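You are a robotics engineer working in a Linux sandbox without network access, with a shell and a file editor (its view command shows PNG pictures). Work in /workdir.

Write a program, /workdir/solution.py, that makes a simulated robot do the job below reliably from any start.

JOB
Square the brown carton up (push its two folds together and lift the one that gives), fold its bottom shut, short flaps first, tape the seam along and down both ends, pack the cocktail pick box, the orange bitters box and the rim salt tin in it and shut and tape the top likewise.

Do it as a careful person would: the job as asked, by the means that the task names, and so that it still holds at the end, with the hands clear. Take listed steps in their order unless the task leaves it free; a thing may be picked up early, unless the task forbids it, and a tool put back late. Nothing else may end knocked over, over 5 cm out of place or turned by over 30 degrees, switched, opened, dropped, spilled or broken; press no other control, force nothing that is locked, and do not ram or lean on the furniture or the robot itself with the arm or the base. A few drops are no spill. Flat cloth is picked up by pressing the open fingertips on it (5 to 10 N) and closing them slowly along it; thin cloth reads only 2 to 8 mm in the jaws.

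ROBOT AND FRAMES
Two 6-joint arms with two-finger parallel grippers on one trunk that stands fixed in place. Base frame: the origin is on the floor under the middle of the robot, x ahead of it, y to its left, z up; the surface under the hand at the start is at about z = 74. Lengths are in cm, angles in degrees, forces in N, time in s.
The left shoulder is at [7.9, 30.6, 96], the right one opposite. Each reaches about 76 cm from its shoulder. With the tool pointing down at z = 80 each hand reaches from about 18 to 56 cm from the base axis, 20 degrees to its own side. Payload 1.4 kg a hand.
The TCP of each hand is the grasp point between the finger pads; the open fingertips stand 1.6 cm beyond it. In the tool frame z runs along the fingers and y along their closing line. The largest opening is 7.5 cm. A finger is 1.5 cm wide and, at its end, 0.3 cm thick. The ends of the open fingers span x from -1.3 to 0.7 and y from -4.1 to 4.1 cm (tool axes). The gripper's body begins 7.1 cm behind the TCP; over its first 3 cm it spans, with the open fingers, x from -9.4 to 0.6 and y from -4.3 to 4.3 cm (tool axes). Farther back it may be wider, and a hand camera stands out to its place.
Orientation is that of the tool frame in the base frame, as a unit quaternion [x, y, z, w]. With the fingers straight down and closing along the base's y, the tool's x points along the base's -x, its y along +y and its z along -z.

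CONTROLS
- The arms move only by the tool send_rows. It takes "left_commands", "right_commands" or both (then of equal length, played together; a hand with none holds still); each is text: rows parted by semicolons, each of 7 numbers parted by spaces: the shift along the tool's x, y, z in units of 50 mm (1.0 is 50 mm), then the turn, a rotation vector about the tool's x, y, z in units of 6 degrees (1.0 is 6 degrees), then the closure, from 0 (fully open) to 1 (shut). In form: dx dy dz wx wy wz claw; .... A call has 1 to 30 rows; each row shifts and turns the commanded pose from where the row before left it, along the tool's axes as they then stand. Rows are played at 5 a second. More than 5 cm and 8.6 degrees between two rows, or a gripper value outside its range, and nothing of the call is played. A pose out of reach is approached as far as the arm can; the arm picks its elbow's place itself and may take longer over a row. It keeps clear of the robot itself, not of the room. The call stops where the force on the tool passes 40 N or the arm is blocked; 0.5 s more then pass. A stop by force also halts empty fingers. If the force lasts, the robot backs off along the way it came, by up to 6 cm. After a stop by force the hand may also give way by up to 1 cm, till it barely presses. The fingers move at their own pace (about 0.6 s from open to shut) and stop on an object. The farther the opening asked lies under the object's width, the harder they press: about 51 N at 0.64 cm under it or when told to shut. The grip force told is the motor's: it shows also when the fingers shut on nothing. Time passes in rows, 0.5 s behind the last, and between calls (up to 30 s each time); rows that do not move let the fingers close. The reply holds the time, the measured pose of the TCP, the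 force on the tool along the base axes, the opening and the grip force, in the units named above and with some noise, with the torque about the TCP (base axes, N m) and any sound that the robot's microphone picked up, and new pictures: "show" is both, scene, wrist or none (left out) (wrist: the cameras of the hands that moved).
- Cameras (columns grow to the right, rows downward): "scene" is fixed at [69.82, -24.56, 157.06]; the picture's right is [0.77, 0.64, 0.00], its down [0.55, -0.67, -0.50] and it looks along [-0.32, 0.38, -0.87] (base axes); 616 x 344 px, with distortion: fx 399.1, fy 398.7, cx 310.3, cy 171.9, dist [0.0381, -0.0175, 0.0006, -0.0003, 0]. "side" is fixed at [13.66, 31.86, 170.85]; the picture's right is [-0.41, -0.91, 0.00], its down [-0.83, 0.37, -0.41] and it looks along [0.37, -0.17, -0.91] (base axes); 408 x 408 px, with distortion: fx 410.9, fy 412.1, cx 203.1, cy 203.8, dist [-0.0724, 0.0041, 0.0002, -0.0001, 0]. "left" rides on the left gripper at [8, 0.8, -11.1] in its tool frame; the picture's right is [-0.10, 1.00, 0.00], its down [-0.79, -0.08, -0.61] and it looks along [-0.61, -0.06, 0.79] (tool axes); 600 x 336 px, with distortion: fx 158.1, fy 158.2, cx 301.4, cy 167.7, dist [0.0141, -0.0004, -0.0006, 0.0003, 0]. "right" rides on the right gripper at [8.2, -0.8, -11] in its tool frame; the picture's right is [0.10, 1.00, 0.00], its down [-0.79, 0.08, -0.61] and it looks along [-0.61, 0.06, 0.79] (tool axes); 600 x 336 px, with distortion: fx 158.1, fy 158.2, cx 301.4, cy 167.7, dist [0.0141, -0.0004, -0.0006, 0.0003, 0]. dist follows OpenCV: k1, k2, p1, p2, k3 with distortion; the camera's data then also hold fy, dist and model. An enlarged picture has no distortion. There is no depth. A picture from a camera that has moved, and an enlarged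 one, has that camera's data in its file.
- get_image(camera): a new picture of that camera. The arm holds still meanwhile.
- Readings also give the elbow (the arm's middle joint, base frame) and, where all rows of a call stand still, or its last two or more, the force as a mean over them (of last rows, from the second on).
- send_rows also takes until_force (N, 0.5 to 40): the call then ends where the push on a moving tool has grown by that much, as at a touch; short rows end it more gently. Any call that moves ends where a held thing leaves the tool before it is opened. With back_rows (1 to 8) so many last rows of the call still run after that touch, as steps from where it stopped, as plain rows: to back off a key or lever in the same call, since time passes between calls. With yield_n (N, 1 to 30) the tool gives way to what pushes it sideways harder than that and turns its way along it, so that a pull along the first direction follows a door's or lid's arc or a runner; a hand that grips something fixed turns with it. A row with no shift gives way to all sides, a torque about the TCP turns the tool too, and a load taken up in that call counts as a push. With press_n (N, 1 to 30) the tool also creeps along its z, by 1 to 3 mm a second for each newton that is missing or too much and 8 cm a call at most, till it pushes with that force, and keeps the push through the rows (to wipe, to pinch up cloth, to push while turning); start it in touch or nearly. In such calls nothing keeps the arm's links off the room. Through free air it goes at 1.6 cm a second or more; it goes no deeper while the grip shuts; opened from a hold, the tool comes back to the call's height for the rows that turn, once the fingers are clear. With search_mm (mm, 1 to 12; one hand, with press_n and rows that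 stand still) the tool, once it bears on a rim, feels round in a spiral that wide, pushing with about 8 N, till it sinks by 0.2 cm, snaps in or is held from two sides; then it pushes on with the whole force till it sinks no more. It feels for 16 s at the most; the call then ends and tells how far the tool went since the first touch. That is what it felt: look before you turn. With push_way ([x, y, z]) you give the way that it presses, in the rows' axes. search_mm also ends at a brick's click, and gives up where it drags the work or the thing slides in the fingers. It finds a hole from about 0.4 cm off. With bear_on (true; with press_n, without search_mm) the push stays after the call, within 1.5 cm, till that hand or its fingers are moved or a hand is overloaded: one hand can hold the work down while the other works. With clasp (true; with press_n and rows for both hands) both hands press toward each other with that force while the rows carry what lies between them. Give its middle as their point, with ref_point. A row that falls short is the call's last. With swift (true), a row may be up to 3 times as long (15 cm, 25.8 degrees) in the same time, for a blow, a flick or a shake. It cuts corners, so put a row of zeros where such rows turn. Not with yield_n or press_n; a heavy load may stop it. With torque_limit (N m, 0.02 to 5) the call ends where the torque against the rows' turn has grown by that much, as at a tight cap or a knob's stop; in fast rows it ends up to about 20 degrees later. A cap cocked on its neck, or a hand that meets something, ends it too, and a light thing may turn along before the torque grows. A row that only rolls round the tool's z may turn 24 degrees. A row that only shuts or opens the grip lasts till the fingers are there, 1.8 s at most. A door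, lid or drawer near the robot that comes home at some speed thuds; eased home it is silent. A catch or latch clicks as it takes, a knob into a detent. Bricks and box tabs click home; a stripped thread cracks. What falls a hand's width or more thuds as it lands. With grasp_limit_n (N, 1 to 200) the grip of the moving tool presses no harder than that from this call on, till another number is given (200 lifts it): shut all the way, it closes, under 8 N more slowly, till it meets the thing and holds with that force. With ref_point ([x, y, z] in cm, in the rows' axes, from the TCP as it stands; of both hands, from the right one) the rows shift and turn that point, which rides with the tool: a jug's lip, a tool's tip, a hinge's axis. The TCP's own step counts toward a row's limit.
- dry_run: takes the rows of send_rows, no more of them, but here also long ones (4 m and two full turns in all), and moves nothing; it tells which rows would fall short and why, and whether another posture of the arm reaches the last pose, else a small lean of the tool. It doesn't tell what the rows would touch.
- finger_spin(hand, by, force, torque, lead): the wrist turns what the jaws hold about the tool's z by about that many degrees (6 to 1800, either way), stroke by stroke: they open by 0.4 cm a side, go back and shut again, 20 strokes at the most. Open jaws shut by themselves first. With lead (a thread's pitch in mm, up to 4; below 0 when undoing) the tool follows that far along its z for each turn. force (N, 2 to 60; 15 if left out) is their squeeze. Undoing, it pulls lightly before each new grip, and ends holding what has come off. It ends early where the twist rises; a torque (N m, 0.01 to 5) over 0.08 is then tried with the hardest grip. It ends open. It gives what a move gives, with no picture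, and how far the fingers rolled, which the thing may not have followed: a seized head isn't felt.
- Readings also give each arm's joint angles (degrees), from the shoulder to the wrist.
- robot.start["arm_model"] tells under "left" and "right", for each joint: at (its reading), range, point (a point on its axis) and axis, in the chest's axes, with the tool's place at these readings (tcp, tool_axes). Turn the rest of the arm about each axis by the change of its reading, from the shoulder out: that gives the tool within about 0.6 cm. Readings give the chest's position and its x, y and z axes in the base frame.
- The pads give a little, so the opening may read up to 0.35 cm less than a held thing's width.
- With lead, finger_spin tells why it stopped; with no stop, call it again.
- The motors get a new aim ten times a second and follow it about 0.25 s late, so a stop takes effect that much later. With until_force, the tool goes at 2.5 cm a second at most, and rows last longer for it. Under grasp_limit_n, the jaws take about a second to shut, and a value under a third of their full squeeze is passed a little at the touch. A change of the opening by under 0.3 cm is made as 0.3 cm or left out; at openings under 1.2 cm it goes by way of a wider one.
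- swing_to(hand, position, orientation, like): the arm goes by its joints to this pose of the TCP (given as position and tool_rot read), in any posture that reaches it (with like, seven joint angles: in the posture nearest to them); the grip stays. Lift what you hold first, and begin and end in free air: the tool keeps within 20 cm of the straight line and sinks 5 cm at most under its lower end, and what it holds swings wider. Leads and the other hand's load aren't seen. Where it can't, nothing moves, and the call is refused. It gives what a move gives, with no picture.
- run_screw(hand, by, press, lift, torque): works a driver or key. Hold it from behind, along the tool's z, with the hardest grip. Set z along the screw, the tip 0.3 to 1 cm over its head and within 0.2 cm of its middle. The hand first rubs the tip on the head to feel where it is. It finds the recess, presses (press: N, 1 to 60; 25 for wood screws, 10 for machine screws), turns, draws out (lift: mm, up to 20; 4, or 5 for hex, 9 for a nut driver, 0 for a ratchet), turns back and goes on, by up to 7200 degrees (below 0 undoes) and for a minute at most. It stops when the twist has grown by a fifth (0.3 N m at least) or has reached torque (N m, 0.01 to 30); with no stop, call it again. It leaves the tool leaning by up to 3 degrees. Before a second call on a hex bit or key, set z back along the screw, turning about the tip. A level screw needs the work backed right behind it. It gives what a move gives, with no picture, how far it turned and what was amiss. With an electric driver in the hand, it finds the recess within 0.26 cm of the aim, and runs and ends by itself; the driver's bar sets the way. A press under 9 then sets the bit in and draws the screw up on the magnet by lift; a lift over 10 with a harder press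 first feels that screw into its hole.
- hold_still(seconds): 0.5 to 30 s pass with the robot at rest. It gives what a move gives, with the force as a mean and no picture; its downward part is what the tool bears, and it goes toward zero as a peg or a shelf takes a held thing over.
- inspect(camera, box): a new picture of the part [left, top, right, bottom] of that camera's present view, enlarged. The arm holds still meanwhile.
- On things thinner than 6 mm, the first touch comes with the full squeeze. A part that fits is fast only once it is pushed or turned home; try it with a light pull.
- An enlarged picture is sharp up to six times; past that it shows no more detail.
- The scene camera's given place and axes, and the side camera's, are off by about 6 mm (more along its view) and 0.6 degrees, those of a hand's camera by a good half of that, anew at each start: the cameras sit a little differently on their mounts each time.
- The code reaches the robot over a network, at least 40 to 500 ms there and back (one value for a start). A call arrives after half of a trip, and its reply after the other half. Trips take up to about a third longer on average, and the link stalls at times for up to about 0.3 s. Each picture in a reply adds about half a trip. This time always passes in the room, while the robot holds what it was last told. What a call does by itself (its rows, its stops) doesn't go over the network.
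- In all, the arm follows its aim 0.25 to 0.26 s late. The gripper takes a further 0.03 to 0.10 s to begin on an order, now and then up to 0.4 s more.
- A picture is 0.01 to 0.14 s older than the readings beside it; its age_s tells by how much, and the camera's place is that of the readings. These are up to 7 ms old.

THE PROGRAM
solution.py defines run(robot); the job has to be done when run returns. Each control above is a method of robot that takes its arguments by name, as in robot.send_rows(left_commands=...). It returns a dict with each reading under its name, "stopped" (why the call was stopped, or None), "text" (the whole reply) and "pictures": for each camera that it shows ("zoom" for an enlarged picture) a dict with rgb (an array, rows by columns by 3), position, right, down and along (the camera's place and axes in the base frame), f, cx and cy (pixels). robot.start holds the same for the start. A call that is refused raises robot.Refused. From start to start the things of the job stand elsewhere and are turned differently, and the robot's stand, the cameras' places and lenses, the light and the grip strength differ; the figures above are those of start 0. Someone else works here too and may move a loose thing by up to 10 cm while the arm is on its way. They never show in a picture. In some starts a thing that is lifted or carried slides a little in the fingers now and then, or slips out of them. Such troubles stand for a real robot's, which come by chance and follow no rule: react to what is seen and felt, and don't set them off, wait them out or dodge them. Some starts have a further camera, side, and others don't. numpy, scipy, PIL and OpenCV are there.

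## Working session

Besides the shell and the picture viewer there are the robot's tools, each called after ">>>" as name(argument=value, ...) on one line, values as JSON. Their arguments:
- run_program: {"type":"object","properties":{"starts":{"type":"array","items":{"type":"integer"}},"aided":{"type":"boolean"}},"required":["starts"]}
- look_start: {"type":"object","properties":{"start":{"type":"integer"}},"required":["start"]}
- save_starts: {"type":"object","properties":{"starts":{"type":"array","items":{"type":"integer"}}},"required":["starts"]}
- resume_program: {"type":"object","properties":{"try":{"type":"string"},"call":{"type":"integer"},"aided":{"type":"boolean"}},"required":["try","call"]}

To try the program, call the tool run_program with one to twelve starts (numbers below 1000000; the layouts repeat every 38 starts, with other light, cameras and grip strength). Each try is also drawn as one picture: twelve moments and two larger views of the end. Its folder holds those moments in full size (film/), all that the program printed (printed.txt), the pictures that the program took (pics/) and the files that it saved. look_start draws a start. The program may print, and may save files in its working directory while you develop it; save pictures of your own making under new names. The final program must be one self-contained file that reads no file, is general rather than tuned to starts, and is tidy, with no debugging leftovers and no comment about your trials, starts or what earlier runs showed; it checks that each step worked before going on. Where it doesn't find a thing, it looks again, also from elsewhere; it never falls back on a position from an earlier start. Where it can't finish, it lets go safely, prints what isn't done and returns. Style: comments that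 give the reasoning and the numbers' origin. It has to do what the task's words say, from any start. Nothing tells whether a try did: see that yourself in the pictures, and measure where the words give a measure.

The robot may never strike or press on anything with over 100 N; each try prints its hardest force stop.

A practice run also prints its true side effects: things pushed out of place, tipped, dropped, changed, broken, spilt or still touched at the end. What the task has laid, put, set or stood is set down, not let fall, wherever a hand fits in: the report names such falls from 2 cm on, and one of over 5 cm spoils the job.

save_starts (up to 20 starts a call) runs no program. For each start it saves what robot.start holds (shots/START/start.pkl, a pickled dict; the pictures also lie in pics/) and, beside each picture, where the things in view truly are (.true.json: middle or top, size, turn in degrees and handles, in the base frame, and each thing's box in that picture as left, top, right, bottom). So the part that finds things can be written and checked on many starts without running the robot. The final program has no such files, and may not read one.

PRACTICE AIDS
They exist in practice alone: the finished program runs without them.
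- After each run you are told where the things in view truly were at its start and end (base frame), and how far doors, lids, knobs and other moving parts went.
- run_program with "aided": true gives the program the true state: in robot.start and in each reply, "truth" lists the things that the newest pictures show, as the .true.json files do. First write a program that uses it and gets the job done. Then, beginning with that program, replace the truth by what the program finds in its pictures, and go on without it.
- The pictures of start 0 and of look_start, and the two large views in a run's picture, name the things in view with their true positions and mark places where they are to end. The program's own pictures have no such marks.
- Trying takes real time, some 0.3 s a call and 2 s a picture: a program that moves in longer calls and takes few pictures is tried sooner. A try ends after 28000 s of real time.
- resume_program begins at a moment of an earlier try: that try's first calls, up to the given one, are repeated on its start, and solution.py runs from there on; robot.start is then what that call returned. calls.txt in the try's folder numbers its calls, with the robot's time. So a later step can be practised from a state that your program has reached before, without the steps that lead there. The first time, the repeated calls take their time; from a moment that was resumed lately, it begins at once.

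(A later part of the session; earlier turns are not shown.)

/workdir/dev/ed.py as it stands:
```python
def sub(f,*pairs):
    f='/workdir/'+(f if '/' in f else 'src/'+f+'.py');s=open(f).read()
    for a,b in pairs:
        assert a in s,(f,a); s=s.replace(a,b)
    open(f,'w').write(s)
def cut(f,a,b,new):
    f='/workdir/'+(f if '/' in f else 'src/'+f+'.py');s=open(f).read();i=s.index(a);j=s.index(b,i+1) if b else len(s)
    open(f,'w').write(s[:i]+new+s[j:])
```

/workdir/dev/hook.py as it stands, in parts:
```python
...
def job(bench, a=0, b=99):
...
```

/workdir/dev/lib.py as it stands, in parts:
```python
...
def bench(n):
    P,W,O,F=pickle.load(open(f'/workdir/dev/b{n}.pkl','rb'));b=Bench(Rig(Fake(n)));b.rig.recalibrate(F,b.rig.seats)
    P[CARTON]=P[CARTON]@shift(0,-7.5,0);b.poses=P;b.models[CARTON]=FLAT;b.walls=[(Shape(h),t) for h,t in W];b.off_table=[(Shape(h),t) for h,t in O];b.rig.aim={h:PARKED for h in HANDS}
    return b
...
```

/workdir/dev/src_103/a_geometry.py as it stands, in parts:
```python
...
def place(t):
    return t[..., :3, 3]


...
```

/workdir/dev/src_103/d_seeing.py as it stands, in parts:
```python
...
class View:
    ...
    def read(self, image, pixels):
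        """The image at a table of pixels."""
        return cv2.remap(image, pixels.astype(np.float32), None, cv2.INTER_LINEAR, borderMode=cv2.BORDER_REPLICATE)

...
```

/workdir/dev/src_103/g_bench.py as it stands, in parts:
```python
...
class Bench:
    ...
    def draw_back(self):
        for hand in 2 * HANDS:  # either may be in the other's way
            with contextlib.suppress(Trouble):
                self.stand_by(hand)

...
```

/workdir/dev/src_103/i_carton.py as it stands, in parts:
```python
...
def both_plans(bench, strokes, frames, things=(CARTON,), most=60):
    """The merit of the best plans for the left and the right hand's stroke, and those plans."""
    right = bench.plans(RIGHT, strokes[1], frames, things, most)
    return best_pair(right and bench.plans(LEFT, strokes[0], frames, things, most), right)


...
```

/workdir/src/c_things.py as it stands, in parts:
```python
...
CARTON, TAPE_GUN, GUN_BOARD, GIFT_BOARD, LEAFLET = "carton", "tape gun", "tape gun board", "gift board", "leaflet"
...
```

View /workdir/runs/104_start425/film.png

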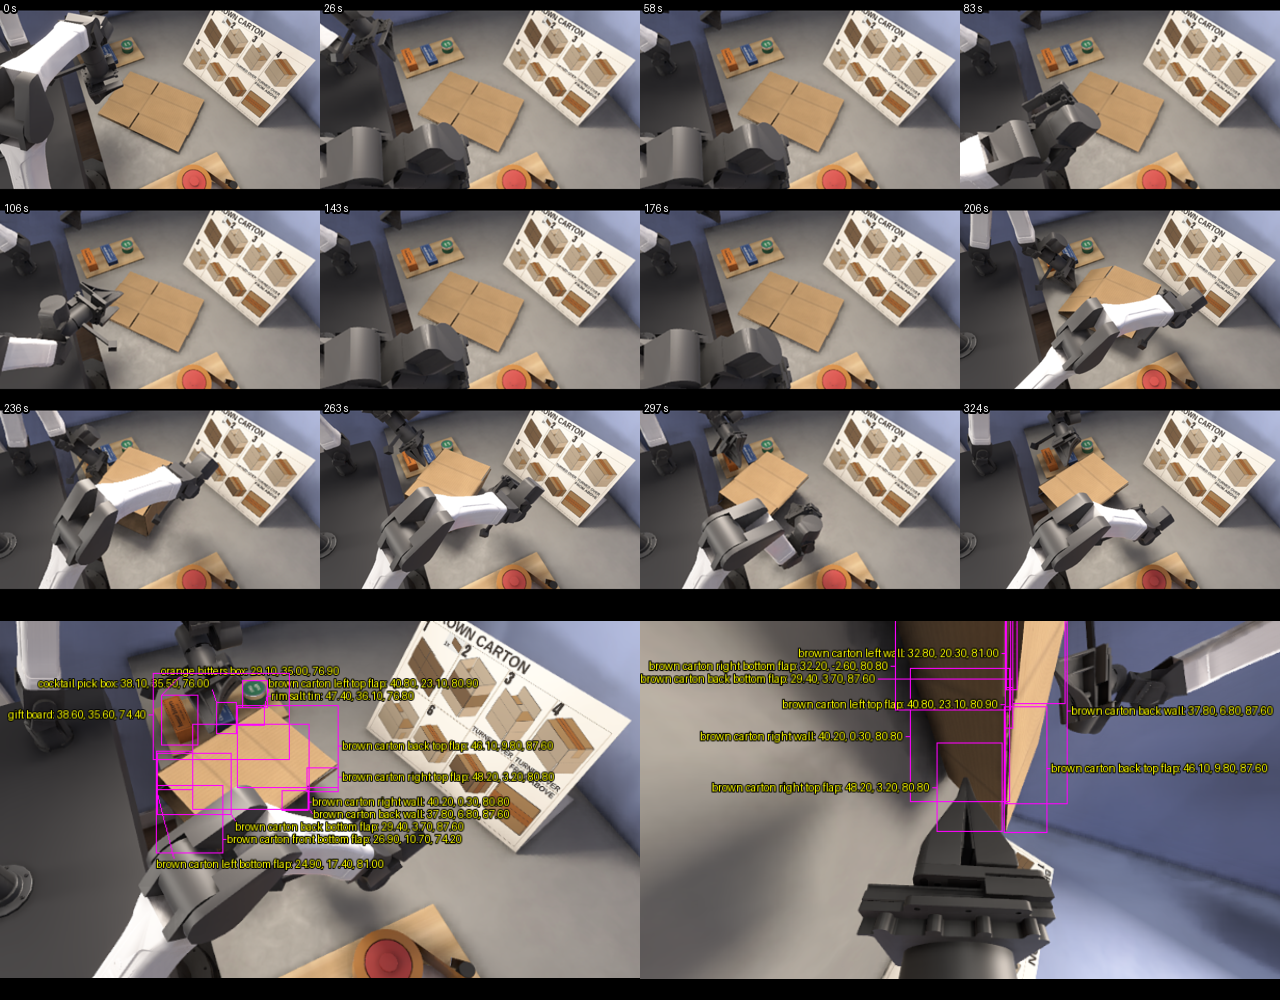

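```bash
cd /workdir; cat src/i_carton.py | sed -n 1,330p; ls runs/104_start425 runs/104_start425/film; sed -n 100,146p runs/104_start425/calls.txt | cut -c1-90
```

```text
# ---------------------------------------------------------------- keeping track of the carton

def set_carton(bench, frame=None, **folds):
    """Note where the carton is and how it is folded (the arguments of carton_model)."""
    bench.folds.update(folds)
    bench.models[CARTON] = carton_model(**bench.folds)
    if frame is not None:
        bench.poses[CARTON] = frame


def turn_frame(bench, turn):
    """Count the carton's walls from its other side, if the turn is 180 degrees."""
    set_carton(bench, bench.poses[CARTON] @ rz(turn), upper=np.roll(bench.folds["upper"], turn // 90))


def pictures(bench):
    return [bench.rig.view(camera) for camera in (*bench.rig.seats, *HANDS)]


def look(bench, flaps=(), skew=1., alternatives=()):
    """Find the carton anew, with the angles of these upper flaps; skew is the doubt about its squareness.

    The alternatives are other ways in which it may stand or be folded. A flap seen against the
    carton has no outline, so an alternative has to match clearly better than what is expected.
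    """
    views, others, results = pictures(bench), bench.solids(CARTON), []
    spread = [2, 2, 8, skew] + [10 if i in flaps else .01 for i in range(4)]

    def try_out(frame, opening, upper, lower, doubt=.05):
        x, share, count = fit(lambda x: moved(slid(frame, x), carton_model(opening + x[3], upper + x[4:], lower)),
                              spread, views, others)
        results.append((share * (count > 40) - doubt, slid(frame, x), dict(opening=opening + x[3], upper=upper + x[4:], lower=lower)))

    states = [{"frame": bench.poses[CARTON], **bench.folds, **change} for change in (dict(doubt=0), *alternatives)]
    for state in states:
        try_out(**state)
    sheared = [] if braced(bench) or upright(bench) else [states[0] | way | dict(doubt=.05) for way in shears(bench)]
    toppled = [states[0] | dict(frame=resting(bench, bench.poses[CARTON] @ turned(turn)), doubt=.12) for turn in quarter_turns(bench)]
    for group in (states, sheared, toppled):
        if max(map(first, results)) > .62:
            break
        for state in group:
            level = pose(r=state["frame"][:3, :3])
            model = moved(level, carton_model(state["opening"], state["upper"], state["lower"]))
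            for guess in guesses(model, views, place(state["frame"]), 22, range(-88, 89, 8), others):
                try_out(**state | dict(frame=guess @ level))
    if flaps:  # every fold gets its turn in the place that was found
        found = max(results, key=first)[1]
        for state in states:
            try_out(**state | dict(frame=found))
    share, frame, folds = max(results, key=first)
    note('look', vec(*map(first, results)) * 10, (place(frame) - place(bench.poses[CARTON]))[:2], folds['opening'], folds['upper'][list(flaps)], cerr(frame, folds['opening']))
    if share < .35:
        raise Trouble("the carton does not look as it should")
    set_carton(bench, frame, **folds)
    return views


def lowest(frames, points):
    return at(frames, points)[..., 2].min(-1)


def resting(bench, frame):
    return shift(0, 0, TABLE - lowest(frame, edge_points(bench.models[CARTON]))) @ frame


def quarter_turns(bench):
    """The rotation vectors, in the carton's frame, that lay it on each of its upright faces."""
    up, inward = bench.poses[CARTON][2, :3], [EZ, -EZ] + [wall_frame(i, bench.folds["opening"])[:3, 0] for i in range(4)]
    return [unit(np.cross(way, up)) * np.degrees(np.arccos(way @ up)) for way in inward if abs(way @ up) < .5]


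def opened(bench, frame, opening):
    """The lying carton's frame once it has opened that far, with its lower wall where it is."""
    return frame @ pose(ahead_of_middle(bench.folds["opening"]) - ahead_of_middle(opening))


def shears(bench):
    return [dict(frame=opened(bench, bench.poses[CARTON], opening), opening=opening) for opening in (88, 75, 101, 60, 42, 24, 7)]


def upright(bench):
    return bench.poses[CARTON][2, 2] > .5


def braced(bench):
    """Until flaps are folded in, a few newtons shear the carton."""
    return max(*bench.folds["upper"], *bench.folds["lower"]) > 60


def spots(bench, frame, turns):
    """Places where the carton, level as in this frame and turned by the turns, stands free; roomy and near ones first."""
    for room, turns in ((2, turns), (1, turns), (1, turns[1:] - np.diff(turns) / 2)):
        x, y, turn = choices(np.arange(20, 63, 1.5 * room), np.arange(-45, 46, 1.5 * room), turns)
        frames = shift(x, y, frame[2, 3]) @ rz(turn) @ pose(r=frame[:3, :3])
        frames = frames[np.argsort(norm(place(frames) - place(frame)) + np.abs(wrap(turn)) / 8)]
        for some in np.array_split(frames, len(frames) // 1000 + 1):
            some = some[steady(bench, some)]
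            yield from some[carton_room(bench, some) > room]


def steady(bench, frames):
    return gaps(at(frames, edge_points(bench.models[CARTON][:4])[::4]), bench.off_table).min(-1) > 0


def carton_room(bench, frames, model=None):
    return gaps(at(frames, edge_points(model or bench.models[CARTON])[::5]), bench.solids(CARTON) + bench.walls + TRUNK).min(-1)


def best_of(candidates, judges, good=.85):
    """The candidate whose worst merit is highest, and that merit. The longer the search, the less counts as good."""
    best, judges = (None, ENOUGH), list(judges)
    for tried, candidate in enumerate(candidates):
        worst = 1
        for judge in judges:
            worst = min(worst, judge(candidate))
            if worst <= best[1]:
                judges.insert(0, judges.pop(judges.index(judge)))  # it is likely to turn down the next one too
                break
        else:
            best = candidate, worst
        if best[1] >= max(good - tried / 4000, ENOUGH + .1):
            break
    return best


def best_plan(bench, hand, stroke, frames, things=(CARTON,)):
    """The merit of the hand's best plan, and that plan in a list."""
    plans = bench.plans(hand, stroke, frames, things)[:1]
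    return plans[0].merit if plans else -1, plans


def both_plans(bench, strokes, frames, things=(CARTON,), most=60):
    """The merit of the best plans for the left and the right hand's stroke, and those plans."""
    right = bench.plans(RIGHT, strokes[1], frames, things, most)
    return best_pair(right and bench.plans(LEFT, strokes[0], frames, things, most), right)


def begin(bench, planner, what, **doubts):
    """Bring the hands to the carton, and see that it has stayed put meanwhile. Returns their plans."""
    for _ in range(3):
        frame = bench.poses[CARTON]
        merit, plans = planner(frame)
        if not plans:
            raise Trouble(f"the hands cannot get at the carton to {what}")
        note(what, merit, [plan.hand for plan in plans])
        bench.ready(*plans)
        look(bench, **doubts)
        change = bench.poses[CARTON] @ inv(frame)
        if max(norm(place(change @ t) - place(t)) for _, t in moved(frame, bench.models[CARTON])) < 1.2:
            for plan in plans:
                plan.frames = change @ plan.frames
            return plans
        bench.back_out([plan.hand for plan in plans])
    raise Trouble("the carton does not stay put")


# ---------------------------------------------------------------- carrying the carton

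CARRYING = np.array([0, 1] + 11 * [2] + [1, 0])  # step by step: clear of the carton, at it, holding it
LANDINGS = np.array([(1, 1, 4), (1, -1, -4), (-1, 1, -4), (-1, -1, 4)], float)  # how far it may land off its aim, and how turned


def tips_at(x, y, z, turn):
    """The tool, turned so, with the fingertips at that point."""
    return shift(x, y, z) @ turn @ pose(-TIP)


@functools.cache
def gripping_turns():
    """The turns in which shut fingers hold on a wall whose normal is x, and how they are liked.

    The pads grip it head on, and the fingers' backs at a flat angle. In between, the smooth nails slide on it.
    Always a single corner touches, about which the carton can swing.
    """
    around, slant, toward = np.hstack([choices(range(0, 360, 30), [13], [toward for toward in range(0, 360, 30) if toward % 90]),
                                       choices(range(0, 360, 12), (48, 55, 62), (65, 115, 245, 295))])
    return rx(around) @ ry(slant - 90) @ rz(toward) @ DOWN, (slant < 45) / 15 - np.abs(slant - 55) / 1000


def pinch(bench, wall, point, scenes, swinging):
    """Press a wall, level with the point. From about 15 N on, the tips dig into the card and the wrists give way sideways."""
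    (turns, liking), frame = gripping_turns(), wall_frame(wall, bench.folds["opening"])
    if swinging and braced(bench):  # the shut end weighs too little to swing it against the pads or the fingers' ridges
        turns, liking = turns[smooth := (turns[:, 0, 0] > 0) & (turns[:, 0, 2] < .8)], liking[smooth]
    across = unit(place(frame))
    touch = place(frame) + point - across * (point @ frame[:3, 0]) / (across @ frame[:3, 0])
    force = (7 if braced(bench) else 4.5) + 1.2 * len(bench.packed)
    tools = [pose(touch, frame[:3, :3]) @ tips_at(-gap, 0, 0, turns) for gap in (2.5, .35, .35)]
    return Stroke(table_of(tools)[:, CARRYING], scenes, forces=np.outer(CARRYING == 2, -force * across), liking=liking)


def carrier(bench, turn=np.zeros(3)):
    """The planner for carrying the carton between both hands from one frame to another.

    It is pinched toward the side that is to be on top, so that its own weight swings it by the
    turn. Friction stops the swing short; so the carton lands as if it rolled over an edge.
    """
    model, points = bench.models[CARTON], edge_points(bench.models[CARTON])
    before, after, beyond_ = (bench.poses[CARTON] @ turned(np.outer((0, 1, 1.07 if braced(bench) else 1.03), turn)))[:, 2, :3]
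    point = beyond_ * (4.8, 7.5, 3.3)
    swings = pose(point) @ turned(-np.outer(np.interp(range(len(CARRYING)), (3, 9), (1, 0)), turn)) @ pose(-point)
    walls = [wall for wall in range(4) if np.abs([before, after] @ wall_frame(wall, bench.folds["opening"])[:3, 0]).max() < .5]
    pinches = {wall: pinch(bench, wall, point, [moved(swing, model) for swing in swings], turn.any()) for wall in walls}

    def plan(start, goal):
        held, back = start @ inv(swings[0]), start[:3, :3] @ after * (1, 1, 0)
        way = np.concatenate([[held], between(held, pose(3.5 * back) @ goal, 7)])
        for height in (1.5, 7):
            lifted = shift(0, 0, np.maximum.accumulate(TABLE + height - lowest(way @ swings[3:-4], points))) @ way
            if carton_room(bench, lifted @ swings[3:-4]).min() > min(1, carton_room(bench, start) - .1):
                landing = pose(2.5 * back + 1.5 * EZ) @ goal
                frames = np.concatenate([3 * [held], lifted, [landing], 3 * [shift(0, 0, -.15) @ goal]])
                return max([both_plans(bench, (pinches[wall], pinches[(wall + 2) % 4]), frames) for wall in walls], key=liked)
        return -1, ()
    return plan


def ease(bench, plans):
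    """Pushing along their fingers, the hands are so stiff that a few millimetres too many double the pinch."""
    wanted = norm(plans[0].forces()[2])
    felt = -np.mean([bench.rig.force(plan.hand) @ unit(plan.forces()[2]) for plan in plans]) - 3  # less the joints' friction
    for plan in plans:
        plan.extra_force = plan.forces() * min(1 - felt / wanted, 0)


def carry(bench, planner):
    plans = begin(bench, planner, "carry it")
    with bench.attempt(plans):
        bench.play(plans, STEPS[:3], speed=3)
        ease(bench, plans)
        note(ctruth())
        bench.play(plans, STEPS[3:-3], speed=7)
        note(ctruth())
        bench.play(plans, STEPS[-3:-2], speed=4)
        bench.play(plans, STEPS[-2:], speed=4)
    left_behind = [dict(frame=bench.poses[CARTON])] if braced(bench) or upright(bench) else shears(bench)
    set_carton(bench, resting(bench, plans[0].frames[-1]))
    look(bench, skew=5, alternatives=left_behind)
    if not same_way_up(bench.poses[CARTON], plans[0].frames[-1]):
        bench.snagged(plans)


def same_way_up(a, b):
    return norm(a[2, :3] - b[2, :3]) < .1


def next_stop(bench, carrying, goal):
    """Where the wrists cannot turn the carton as far as the goal in one go, it is set down on the way."""
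    frame = bench.poses[CARTON]
    legs = [lambda stop: carrying(frame, stop)[0], lambda stop: carrying(stop, goal)[0]]
    if legs[0](goal) > .3:
        return goal
    stops = list(itertools.islice(spots(bench, between(frame, goal, 2)[0], np.arange(-40, 41, 5)), 1500))
    stop, _ = best_of(stops, legs, .6)
    return best_of(stops, legs[:1], FAIR)[0] if stop is None else stop


def best_spot(bench, judges, turns, good, room=1.):
    """The place for the carton that the judges like best, and its merit. A tight one is sought ever more finely."""
    goal, merit = best_of(spots(bench, bench.poses[CARTON], turns), judges, good)
    for step in (1, .7, .4):
        if goal is not None and merit < good:
            near = np.array([slid(goal, step * vec(*x)) for x in itertools.product((0, -1, 1), (0, -1, 1), (0, -4, 4))])
            goal, merit = best_of(near[steady(bench, near) & (carton_room(bench, near) > room)], judges, good)
    return goal, merit


def forgiving(planner, goal):
    """The planner's merit at the goal, made less if it does not last where a carton that is aimed there may land."""
    if (merit := planner(goal)[0]) < .3:
        return merit
    return min(merit, .3 + .7 * np.mean([merit] + [max(planner(slid(goal, miss))[0], 0) for miss in LANDINGS]))


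def supposing(bench, poses):
    """The bench as it would be with some things in other poses."""
    trial = copy.copy(bench)
    trial.poses = bench.poses | poses
    return trial


def working_place(bench, planning):
    """Where the carton had best be for the step whose planner is planning(bench): where it is, if that will do."""
    frame, planner, carrying = bench.poses[CARTON], planning(bench), carrier(bench)
    if (merit := planner(frame)[0]) > FAIR:
        return frame
    judges = [functools.partial(forgiving, planner), lambda goal: carrying(goal, goal)[0] + .2]
    goal, better = best_spot(bench, judges, np.arange(-90, 91, 10), .7)
    note('position', merit, better, goal is not None and (place(goal)[:2], round(heading(goal, 1)), round(heading(frame, 1))))
    return frame if goal is None or better < merit + .1 else goal


def position(bench, planning):
    """Carry the carton to its working place. Returns the step's planner."""
    goal = None
    for _ in range(7):
        frame, carrying = bench.poses[CARTON], carrier(bench)
        if goal is None or not same_way_up(goal, frame):  # it may have fallen over on the way
            goal = working_place(bench, planning)
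        if goal is frame or (stop := next_stop(bench, carrying, goal)) is None:
            break
        carry(bench, lambda start: carrying(start, stop))
        goal = None if stop is goal else goal
    return planning(bench)


def tipping(bench):
    """The planner for a quarter turn that raises the end which is to be shut; about the carton's length, if that does it."""
    frame = bench.poses[CARTON]
    turns = [turn for turn in quarter_turns(bench) if (frame @ turned(turn) - frame)[2, 2] > .5]
    carriers = [(turned(turn), carrier(bench, turn)) for turn in [turn for turn in turns if abs(turn[1]) > 45] or turns]

    def plan(start):
        goals = [(carrying, resting(bench, start @ turn)) for turn, carrying in carriers]
        return max([carrying(start, goal) for carrying, goal in goals if steady(bench, goal) and carton_room(bench, goal) > 1],
                   key=liked, default=(-1, ()))
    return plan


def stand_up(bench):
    for _ in range(6):
        if upright(bench):
            return
        carry(bench, position(bench, tipping))
    raise Trouble("the carton does not stand up")
runs/104_start425:
calls.txt
film
film.png
pics
printed.txt
solution.py

runs/104_start425/film:
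00_0s.png
01_26s.png
02_58s.png
03_83s.png
04_106s.png
05_143s.png
06_176s.png
07_206s.png
08_236s.png
09_263s.png
10_297s.png
11_324s.png
100 237.2 s get_image
101 237.7 s get_image
102 238.1 s get_image
103 241.8 s send_rows
104 244.6 s send_rows
105 245.0 s get_image
106 245.4 s get_image
107 245.9 s get_image
108 246.4 s get_image
109 249.8 s send_rows
110 256.7 s send_rows
111 257.8 s send_rows
112 260.2 s send_rows
113 262.8 s send_rows
114 263.1 s get_image
115 263.5 s get_image
116 264.0 s get_image
117 264.4 s get_image
118 278.7 s send_rows
119 281.5 s send_rows
120 281.8 s get_image
121 282.3 s get_image
122 282.8 s get_image
123 283.3 s get_image
124 287.4 s send_rows
125 292.0 s send_rows
126 293.9 s send_rows
127 297.0 s send_rows
128 297.4 s get_image
129 297.9 s get_image
130 298.4 s get_image
131 298.8 s get_image
132 304.2 s send_rows
133 307.8 s send_rows
134 308.1 s get_image
135 308.5 s get_image
136 309.0 s get_image
137 309.5 s get_image
138 313.4 s send_rows
139 317.9 s send_rows
140 319.5 s send_rows
141 322.3 s send_rows
142 322.6 s get_image
143 323.1 s get_image
144 323.6 s get_image
145 324.1 s get_image
```

```bash
cd /workdir; sed -n 95,170p src/k_fold.py; cat src/l_handle.py; sed -n 36,95p src/n_pack.py
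```

```text
def either_way(bench, strokes, frame):
    """The merit of the best plans for two strokes, whichever hand takes which, and those plans."""
    return max([both_plans(bench, strokes[::way], frame) for way in (1, -1)], key=liked)


def fold_planner(bench, flap, depth):
    """Over the tall goods, short flap 3 cannot be creased far enough to stay down by itself."""
    if flap % 2 or not bench.packed:
        push, back = folding(flap, depth, **bench.folds)
    elif is_down(bench, flap - 2, LEVEL):
        push, back = folding(flap, depth, **bench.folds, places=[0])
        back = pinning(flap - 2, back.scenes)
    else:
        y = 7.2 * (1 - flap)
        push, back = folding(flap, depth, 90, folded(bench.folds["upper"], 3, DUCKED), SHUT, [.9 * y])
        back = ducking(flap, y, back)
    return lambda frame: either_way(bench, (push, back), frame)


def is_down(bench, flap, depth):
    return bench.folds["upper"][flap] > min(springs_to(depth) - 14, 50)  # lower down, its angle hardly shows


def fold_down(bench, flap, wanted):
    """Fold a flap, and tell whether it has stayed down as far as wanted.

    The first flap trues a skewed carton up. That spreads the long flaps, and shifts the wall that the jaws would nip.
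    """
    depth = TRUING if flap % 2 and abs(bench.folds["opening"] - 90) > 17 else wanted
    plans = begin(bench, position(bench, lambda bench: fold_planner(bench, flap, depth)), "fold it")
    doubt = .1
    with bench.attempt(plans):
        bench.play(plans, STEPS[:2])
        lag = bench.follow(plans, STEPS[2:-LETTING_GO])
        bench.rig.robot.hold_still(seconds=7)  # the crease sets with time
        note(ctruth())
        doubt = -.05 if lag < 2.2 else doubt  # a finger that was held back may have slipped off
        bench.play(plans, STEPS[-LETTING_GO:])
    upper = bench.folds["upper"]
    kept = upper if flap % 2 else np.maximum(upper, (0, 88, 0, 88))  # a long flap keeps the short ones down
    set_carton(bench, upper=folded(upper, flap, 3))
    done = dict(opening=np.clip(bench.folds["opening"], 83, 97), upper=folded(kept, flap, springs_to(depth)), doubt=doubt)
    look(bench, [flap, 0, 2] if depth == TRUING else [flap], 6, [done, dict(upper=folded(upper, flap, 25), doubt=0)])
    return upright(bench) and depth == wanted and is_down(bench, flap, depth)


def fold_pair(bench, depths):
    """Fold two opposite flaps to their depths, the handier one first."""
    tight = 2 * (bench.folds["opening"] < 90)  # the long flap toward which short flap 1 is skewed
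    flaps = sorted(depths, key=lambda flap: (flap == tight) / 2 - fold_planner(bench, flap, depths[flap])(bench.poses[CARTON])[0])
    return all(fold_down(bench, flap, depths[flap]) for flap in flaps)


def fold_shut(bench):
    """The long flaps jam on short ones that stand up at all, so these are creased as far as the goods allow."""
    for _ in range(6):
        stand_up(bench)
        short, upper = {1: 150, 3: 116} if bench.packed else {1: CREASED, 3: CREASED}, bench.folds["upper"]
        covered = max(upper[::2]) > 12 and all(is_down(bench, *fold) for fold in short.items())
        if covered or fold_pair(bench, short):
            if fold_pair(bench, {flap: LEVEL for flap in (0, 2) if not is_down(bench, flap, LEVEL)}):
                return
    raise Trouble("a flap does not stay folded")


def turn_over(bench):
    if bench.folds["lower"] == OPEN:
        set_carton(bench, bench.poses[CARTON] @ ry(180), opening=180 - bench.folds["opening"], upper=OPEN, lower=SHUT)
    stand_up(bench)


# ---------------------------------------------------------------- taking up and setting down

GUN_WEIGHT, GUN_MIDDLE = 3.6, vec(2.5, -.5, 0)
LIFT = 5.
AWAY = shift(0, 0, -100)  # where a thing is in nobody's way
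MISSES = [shift(1.5 * cos(way), 1.5 * sin(way), 0) for way in (0, 120, 240)]  # a thing lands a little off its aim


def nearer_hand(t):
    return min(HANDS, key=lambda hand: norm(MOUNT[hand] - place(t)))


def footprint(bench, name, poses):
    """The balls on which the thing lies in these poses, their radii, and how far they are from the boards."""
    balls = BALLS[name][BALLS[name][:, 3] > RESTS[name] - .1]
    points = at(poses, balls[:, :3])
    return points, balls[:, 3], gaps(points * (1, 1, 0) + TABLE * EZ, bench.solids(*set(bench.poses) - {GUN_BOARD, GIFT_BOARD}))


def laid(bench, name, t):
    """The pose t, brought down on a board or on the table; or half way, if it is across a board's edge."""
    on_board = footprint(bench, name, t)[2] < .1
    return shift(*place(t)[:2], TABLE + RESTS[name] + BOARD * np.mean([on_board.any(), on_board.mean() > .5])) @ rz(heading(t))


def locate(bench, name, hand=None):
    """Find a loose thing anew; if it does not show from here, look for it with that hand's camera."""
    views, model, others = pictures(bench), bench.models[name], bench.solids(name)

    def try_out(guess):
        guess = laid(bench, name, guess)
        x, share, count = fit(lambda x: moved(slid(guess, x), model), (2, 2, 10), views, others)
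        return share * (count > 10), laid(bench, name, slid(guess, x))

    for _ in range(3):
        t = bench.poses[name]
        results = [try_out(t)]
        if first(results[0]) < .5:
            results += [try_out(find(model, views, vec(*place(t)[:2], TABLE + base + RESTS[name]), 16, TURNS[name], others)[0])
                        for base in (BOARD, 0)]
        share, t = max(results, key=first)
        note('locate', name, share, len(results), terr(name, t))
        if share > .35:
            alike = np.round((heading(bench.poses[name]) - heading(t)) / PERIODS[name]) * PERIODS[name]
            bench.poses[name] = t @ rz(alike)
            return
        views += tour(bench, hand or nearer_hand(t), place(bench.poses[name]), 3)
    raise Trouble(f"the {name} is lost from sight")


def grasping(name, tools, liking=0., grasps=None):
    """Come down on a thing with open jaws. Played backward, it is letting go."""
    above = shift(0, 0, LIFT) @ tools
    return Stroke(table_of([above, shift(0, 0, LIFT / 2) @ tools, tools]), 3 * [MODELS[name]], min(WIDTHS[name] + 2.6, WIDE),
                  touching=10, liking=liking, grasps=np.arange(len(tools)) if grasps is None else grasps)


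@functools.cache
def grasp_tools(name):
    """The ways to hold a thing, as the tool's poses in its frame, and how they are liked.

    Leaning sideways, the hand reaches farther. Its hold is then good enough only to fetch the thing.
    """
    along, heights = {TAPE_GUN: ((-6.5, -8, -10), [-1.6]), PICKS: (np.arange(-3, 3.1, .75), [-.3]),
                      BITTERS: (range(-3, 4), (-.4, .7)), SALT: ([-.2], (-.4, .6))}[name]
    gun = name == TAPE_GUN
    square = choices(along, heights, (0, 180) if gun else [0], (-50, -40, -30, -20, -10, *range(0, 33, 4)), [0])
    leaning = (choices(along, heights, (0, 180), range(-30, 31, 10), (-20, 20)) if gun
               else choices([0], [0], [0], range(-45, 31, 15), (-30, -18, 18, 30)))
    x, z, yaw, pitch, lean = np.hstack([square, leaning]) if gun or name == BITTERS else square
    return (tips_at(x, HANDLE_Y * gun, z, rz(yaw) @ rx(lean) @ ry(pitch) @ DOWN),
            -np.abs(pitch) / 300 - np.abs(x) / 40 - (z - z.min()) / 12 - np.abs(lean) / 100)


@functools.cache
def any_grasp(name):
    tools, liking = grasp_tools(name)
    grasps, alike = choices(range(len(tools)), range(0, 360, PERIODS[name]))
    grasps = grasps.astype(int)
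    stroke = grasping(name, rz(alike) @ tools[grasps], liking[grasps], grasps)
    if name == TAPE_GUN:  # its hard grip tilts it if the jaws lean, so that is the last resort
        stroke.merit = np.minimum(stroke.merit, 1 - 2 * np.abs(stroke.tools[:, -1, 2, 1]))
    return stroke


def matching(takes, leaves):
    """The merit of the best plans for taking and for leaving a thing that hold it alike, and those plans."""
    best = {plan.grasp: plan for plan in leaves[::-1]}
    pairs = [(plan, best[plan.grasp]) for plan in takes if plan.grasp in best]
    return max([(min(a.merit, b.merit), (a, b)) for a, b in pairs], key=liked, default=(-1, ()))


def reach_for(bench, name, planner):
    """Bring a hand over the thing, and see that it has stayed put meanwhile. Returns the planner's plans."""
    for _ in range(4):
        t = bench.poses[name]
        merit, plans = planner(t)
        if not plans:
            raise Trouble(f"the hands cannot get at the {name}")
        note('take', name, merit, plans[0].hand)
        bench.ready(plans[0])
        locate(bench, name, plans[0].hand)
        change = bench.poses[name] @ inv(t)
        if norm(at(change @ t, BALLS[name][:, :3]) - at(t, BALLS[name][:, :3])).max() < 1.2:
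            plans[0].frames = change @ plans[0].frames
            bench.ready(plans[0])
            return plans
    raise Trouble(f"the {name} does not stay put")


def take(bench, name, plan):
    rig, hand, t = bench.rig, plan.hand, bench.poses[name]
    bench.play([plan])
    bench.grip({hand: 0}, grasp_limit_n=200 if name == TAPE_GUN else 15)  # the goods' boxes are thin
    held = inv(plan.frames[-1] @ plan.tools[-1]) @ t
    bench.held[hand] = name, held, plan
    if not holds(bench, hand):
        del bench.held[hand]
        bench.grip({hand: WIDE})
        bench.play([plan], STEPS[::-1])
        raise Trouble(f"the fingers have missed the {name}")
    bench.homes.setdefault(name, bench.poses.pop(name))
    bench.cargo[hand] = np.vstack([cargo_of(name, shift(0, 0, slide) @ held) for slide in (0, 3)])  # it may slide that far
    rig.borne[hand] = [(at(held, GUN_MIDDLE), GUN_WEIGHT * EZ) if name == TAPE_GUN else (place(held), EZ)]
    rig.move({hand: bench.postures(plan)[::-1]}, 5)


def cargo_of(name, held):
    return np.column_stack([at(held, BALLS[name][:, :3]), BALLS[name][:, 3]])


def holds(bench, hand):
    """Tell whether the jaws are as wide as the thing. The pads give a little; jaws that lean on it stay wider."""
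    name, held, _ = bench.held[hand]
    return -.6 < bench.rig.opening(hand) - WIDTHS[name] < .4 + 2.5 * abs(held[1, 2])


def let_go(bench, hand, width, t):
    """Open the jaws, and note the pose in which the thing is left."""
    bench.poses[bench.held.pop(hand)[0]] = t
    bench.cargo[hand], bench.rig.borne[hand] = NOTHING, []
    for opening in (0, width, width):  # first the arm ceases to bear the weight, or it would spring up
        with contextlib.suppress(Blocked):
            bench.rig.move({hand: [bench.rig.aim[hand]]}, 4, widths={hand: opening})


def set_down(bench, plan):
    """The hand stops where it feels the table, since the thing may have slid down in the fingers."""
    bench.clear_way(plan)
    bench.go(plan.hand, bench.postures(plan)[0], 15)
    try:
        bench.rig.move({plan.hand: bench.postures(plan)}, 2.5, until_force=12)
    except Blocked:
        note('touched down', bench.lag(plan, -1), bench.rig.force(plan.hand))
        if norm(bench.lag(plan, -1)) > 4:
            raise
    let_go(bench, plan.hand, plan.stroke.widths[-1], plan.frames[-1])
    bench.play([plan], STEPS[-2::-1], 8)


def empty_hands(bench):
    """Put what is still held back where it was taken from, and find what has fallen."""
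    for hand, (name, held, plan) in list(bench.held.items()):
        if holds(bench, hand):
            with contextlib.suppress(Trouble):
                bench.stand_by(OTHER[hand], plan)
            set_down(bench, plan)
        else:
            let_go(bench, hand, WIDE, laid(bench, name, bench.rig.tool(hand) @ held))
            bench.draw_back()
            locate(bench, name)


def fetching(bench, name, hand, start):
    """The planner for taking the thing from the start to some goal."""
    def plans(t):
        return bench.plans(hand, any_grasp(name), t, [name], 200)

    takes = plans(start)
    return lambda goal: matching(takes, takes and plans(goal))


def transfer(bench, name, goal):
    plans = reach_for(bench, name, lambda t: max([fetching(bench, name, hand, t)(goal) for hand in HANDS], key=liked))
    take(bench, name, plans[0])
    set_down(bench, plans[1])
    locate(bench, name)


def resting_places(bench, name):
    """Poses in which the thing lies free, wholly on a board or wholly on the table; roomy and near ones first."""
    t, balls = bench.poses[name], BALLS[name]
    x, y, turn, base = choices(range(-30, 31, 2), range(-30, 31, 2), np.arange(0, PERIODS[name], 20) - PERIODS[name] // 40 * 20, (0, BOARD))
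    poses = shift(t[0, 3] + x, t[1, 3] + y, TABLE + base + RESTS[name]) @ rz(heading(t) + turn)
    foot, radii, off_boards = footprint(bench, name, poses)
    room = np.minimum.reduce([
        np.where(base > 0, 9 * (off_boards.max(1) < .1), (off_boards - radii).min(1) + 1), gaps(foot, bench.off_table).min(1) - .5,
        (gaps(at(poses, balls[:, :3]), bench.solids(name, GUN_BOARD, GIFT_BOARD) + bench.walls + TRUNK) - balls[:, 3]).min(1)])
    order = np.argsort(np.hypot(x, y) + np.abs(turn) / 15 + 100 * (room < 3))
    return poses[order[room[order] > 1.2]]


def judges_of_place(bench, name, planner):
    """How well the planner likes the thing near a goal, and how well a hand can bring it there."""
    fetchers = [fetching(bench, name, hand, bench.poses[name]) for hand in HANDS]
    return [lambda goal, miss=miss: planner(goal @ miss)[0] for miss in MISSES] + [lambda goal: max(fetch(goal)[0] for fetch in fetchers)]


def relocate(bench, name, planner):
    """Lay the thing where the planner likes it clearly better. Tells whether there was such a place."""
    t = bench.poses[name]
    goal, better = best_of(resting_places(bench, name), judges_of_place(bench, name, planner), .7)
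    note('fetch', name, better, goal is not None and (place(goal) - place(t), heading(goal) - heading(t)))
    if goal is None or better < planner(t)[0] + .1:
        return False
    transfer(bench, name, goal)
    return True


def leaving_free(name, other, bench):
    """The planner that tells how well a pose of the other thing lets the hands get at the named one."""
    def plan(t):
        return max([best_plan(supposing(bench, {other: t}), hand, any_grasp(name), bench.poses[name], [name]) for hand in HANDS], key=first)
    return plan


def make_room(bench, name):
    """If one of the goods or the carton keeps the hands from the thing, move that away. Tells whether it did."""
    for other in [other for other in (*GOODS, CARTON) if other in bench.poses and other != name]:
        planner = leaving_free(name, other, bench)
        if planner(bench.poses[other])[1] or not planner(AWAY)[1]:
            continue
        if other == CARTON:
            position(bench, functools.partial(leaving_free, name, CARTON))
            raise Trouble(f"the {name} lies too close to the carton")  # the step has to be planned anew
        return relocate(bench, other, planner)
    return False


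def within_reach(bench, name, planner):
    """If the planner cannot well take the thing where it lies, lay it where it can."""
    for _ in range(3):
        if planner(bench.poses[name])[0] > .3 or not (make_room(bench, name) or relocate(bench, name, planner)):
            return


def packing_planner(bench):
    """The planner for the goods that are still out. In place of plans, it tells how the berths are best laid out."""
    layouts = [(0, bench.side)] if bench.packed else list(itertools.product((0, 180), (1, -1)))
    names = [name for name in GOODS if name not in bench.packed]
    strokes = {side: [packing(bench, name, side) for name in names] for _, side in layouts[:2]}
    near = nearer_hand(bench.poses[names[0]])
    weights = {near: 1, OTHER[near]: .6}  # the other hand may need the goods passed over

    def plan(frame):
        def judge(index, layout):
            hand, (turn, side) = layout
            return weights[hand] * best_plan(bench, hand, strokes[side][index], frame @ rz(turn))[0]

        layout, merit = best_of(itertools.product(HANDS, layouts), [functools.partial(judge, i) for i in range(len(names))])
        return (merit, layout[1]) if layout else (-1, layouts[0])
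    return plan


def lower_in(bench, name):
    stand_up(bench)
    turn, bench.side = position(bench, packing_planner)(bench.poses[CARTON])[1]
    turn_frame(bench, turn)
    stroke = packing(bench, name, bench.side)
    packs = {hand: bench.plans(hand, stroke, bench.poses[CARTON], most=999) for hand in HANDS}

    def planner(t):
        return max([matching(bench.plans(hand, any_grasp(name), t, [name], 999), packs[hand]) for hand in HANDS], key=liked)

    within_reach(bench, name, planner)
    taking, plan = reach_for(bench, name, planner)
    take(bench, name, taking)
    bench.clear_way(plan)
    bench.go(plan.hand, bench.postures(plan)[0], 15)
    look(bench)
    plan.frames = np.broadcast_to(bench.poses[CARTON], plan.tools.shape)
    bench.rig.move({plan.hand: bench.postures(plan)}, 6)
    if not holds(bench, plan.hand):
        raise Trouble(f"the {name} has slipped")
    t = bench.poses[CARTON] @ berth(name, bench.side)
    let_go(bench, plan.hand, plan.stroke.widths[-1], t)
    bench.play([plan], STEPS[::-1], 7)
    _, share, count = fit(lambda x: moved(slid(t, x), MODELS[name]), (2, 2, 10), look(bench), bench.solids(name))
    note('packed', name, share, count, terr(name, t))
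    if count > 30 and share < .2:  # mostly, the walls hide much of it
        locate(bench, name)


def put_in(bench, name):
    def inside():
        return (np.abs(place(inv(bench.poses[CARTON]) @ bench.poses[name])) < (7.5, 10.5, 9)).all()

    if not inside():
        lower_in(bench, name)
    if not inside():
        raise Trouble(f"the {name} is not in the carton")
    bench.packed[name] = bench.poses.pop(name)
```

```bash
cd /workdir/dev; cat > e_tmp.py <<'E'
from ed import *
sub('i_carton',
 ('''                return max([both_plans(bench, (pinches[wall], pinches[(wall + 2) % 4]), frames) for wall in walls], key=liked)
''','''                return max([both_plans(bench, (pinches[wall], pinches[(wall + 2) % 4]), frames) for wall in walls],
                           key=liked, default=(-1, ()))
'''))
E
python3 e_tmp.py; cat > x4.py <<'E'
def main(bench):
    job(bench, b=1)
    y = place(bench.poses[GIFT_BOARD])
    global FROM
    job(bench, a=1, b=2 if y[1] < 10 else 3 if y[0] < 45 else 6)
E
sed -i 's/^    bench.draw_back()\n    for c in/XX/' hook.py; python3 - <<'E'
s=open('hook.py').read()
if 'if b == 1: return' not in s:
    s=s.replace("    bench.draw_back()\n    for c in bench.rig.seats","    if b == 1: return\n    bench.draw_back()\n    for c in bench.rig.seats"); open('hook.py','w').write(s)
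E
./B x4.py; grep -n "max(\[\|min(\[" ../src/*.py | cut -c1-170
```

```text
../src/i_carton.py:216:                return max([both_plans(bench, (pinches[wall], pinches[(wall + 2) % 4]), frames) for wall in walls],
../src/i_carton.py:319:        return max([carrying(start, goal) for carrying, goal in goals if steady(bench, goal) and carton_room(bench, goal) > 1],
../src/k_fold.py:99:    return max([both_plans(bench, strokes[::way], frame) for way in (1, -1)], key=liked)
../src/l_handle.py:92:    return max([(min(a.merit, b.merit), (a, b)) for a, b in pairs], key=liked, default=(-1, ()))
../src/l_handle.py:186:    plans = reach_for(bench, name, lambda t: max([fetching(bench, name, hand, t)(goal) for hand in HANDS], key=liked))
../src/l_handle.py:225:        return max([best_plan(supposing(bench, {other: t}), hand, any_grasp(name), bench.poses[name], [name]) for hand in HANDS], key=first)
../src/n_pack.py:64:        return max([matching(bench.plans(hand, any_grasp(name), t, [name], 999), packs[hand]) for hand in HANDS], key=liked)
```

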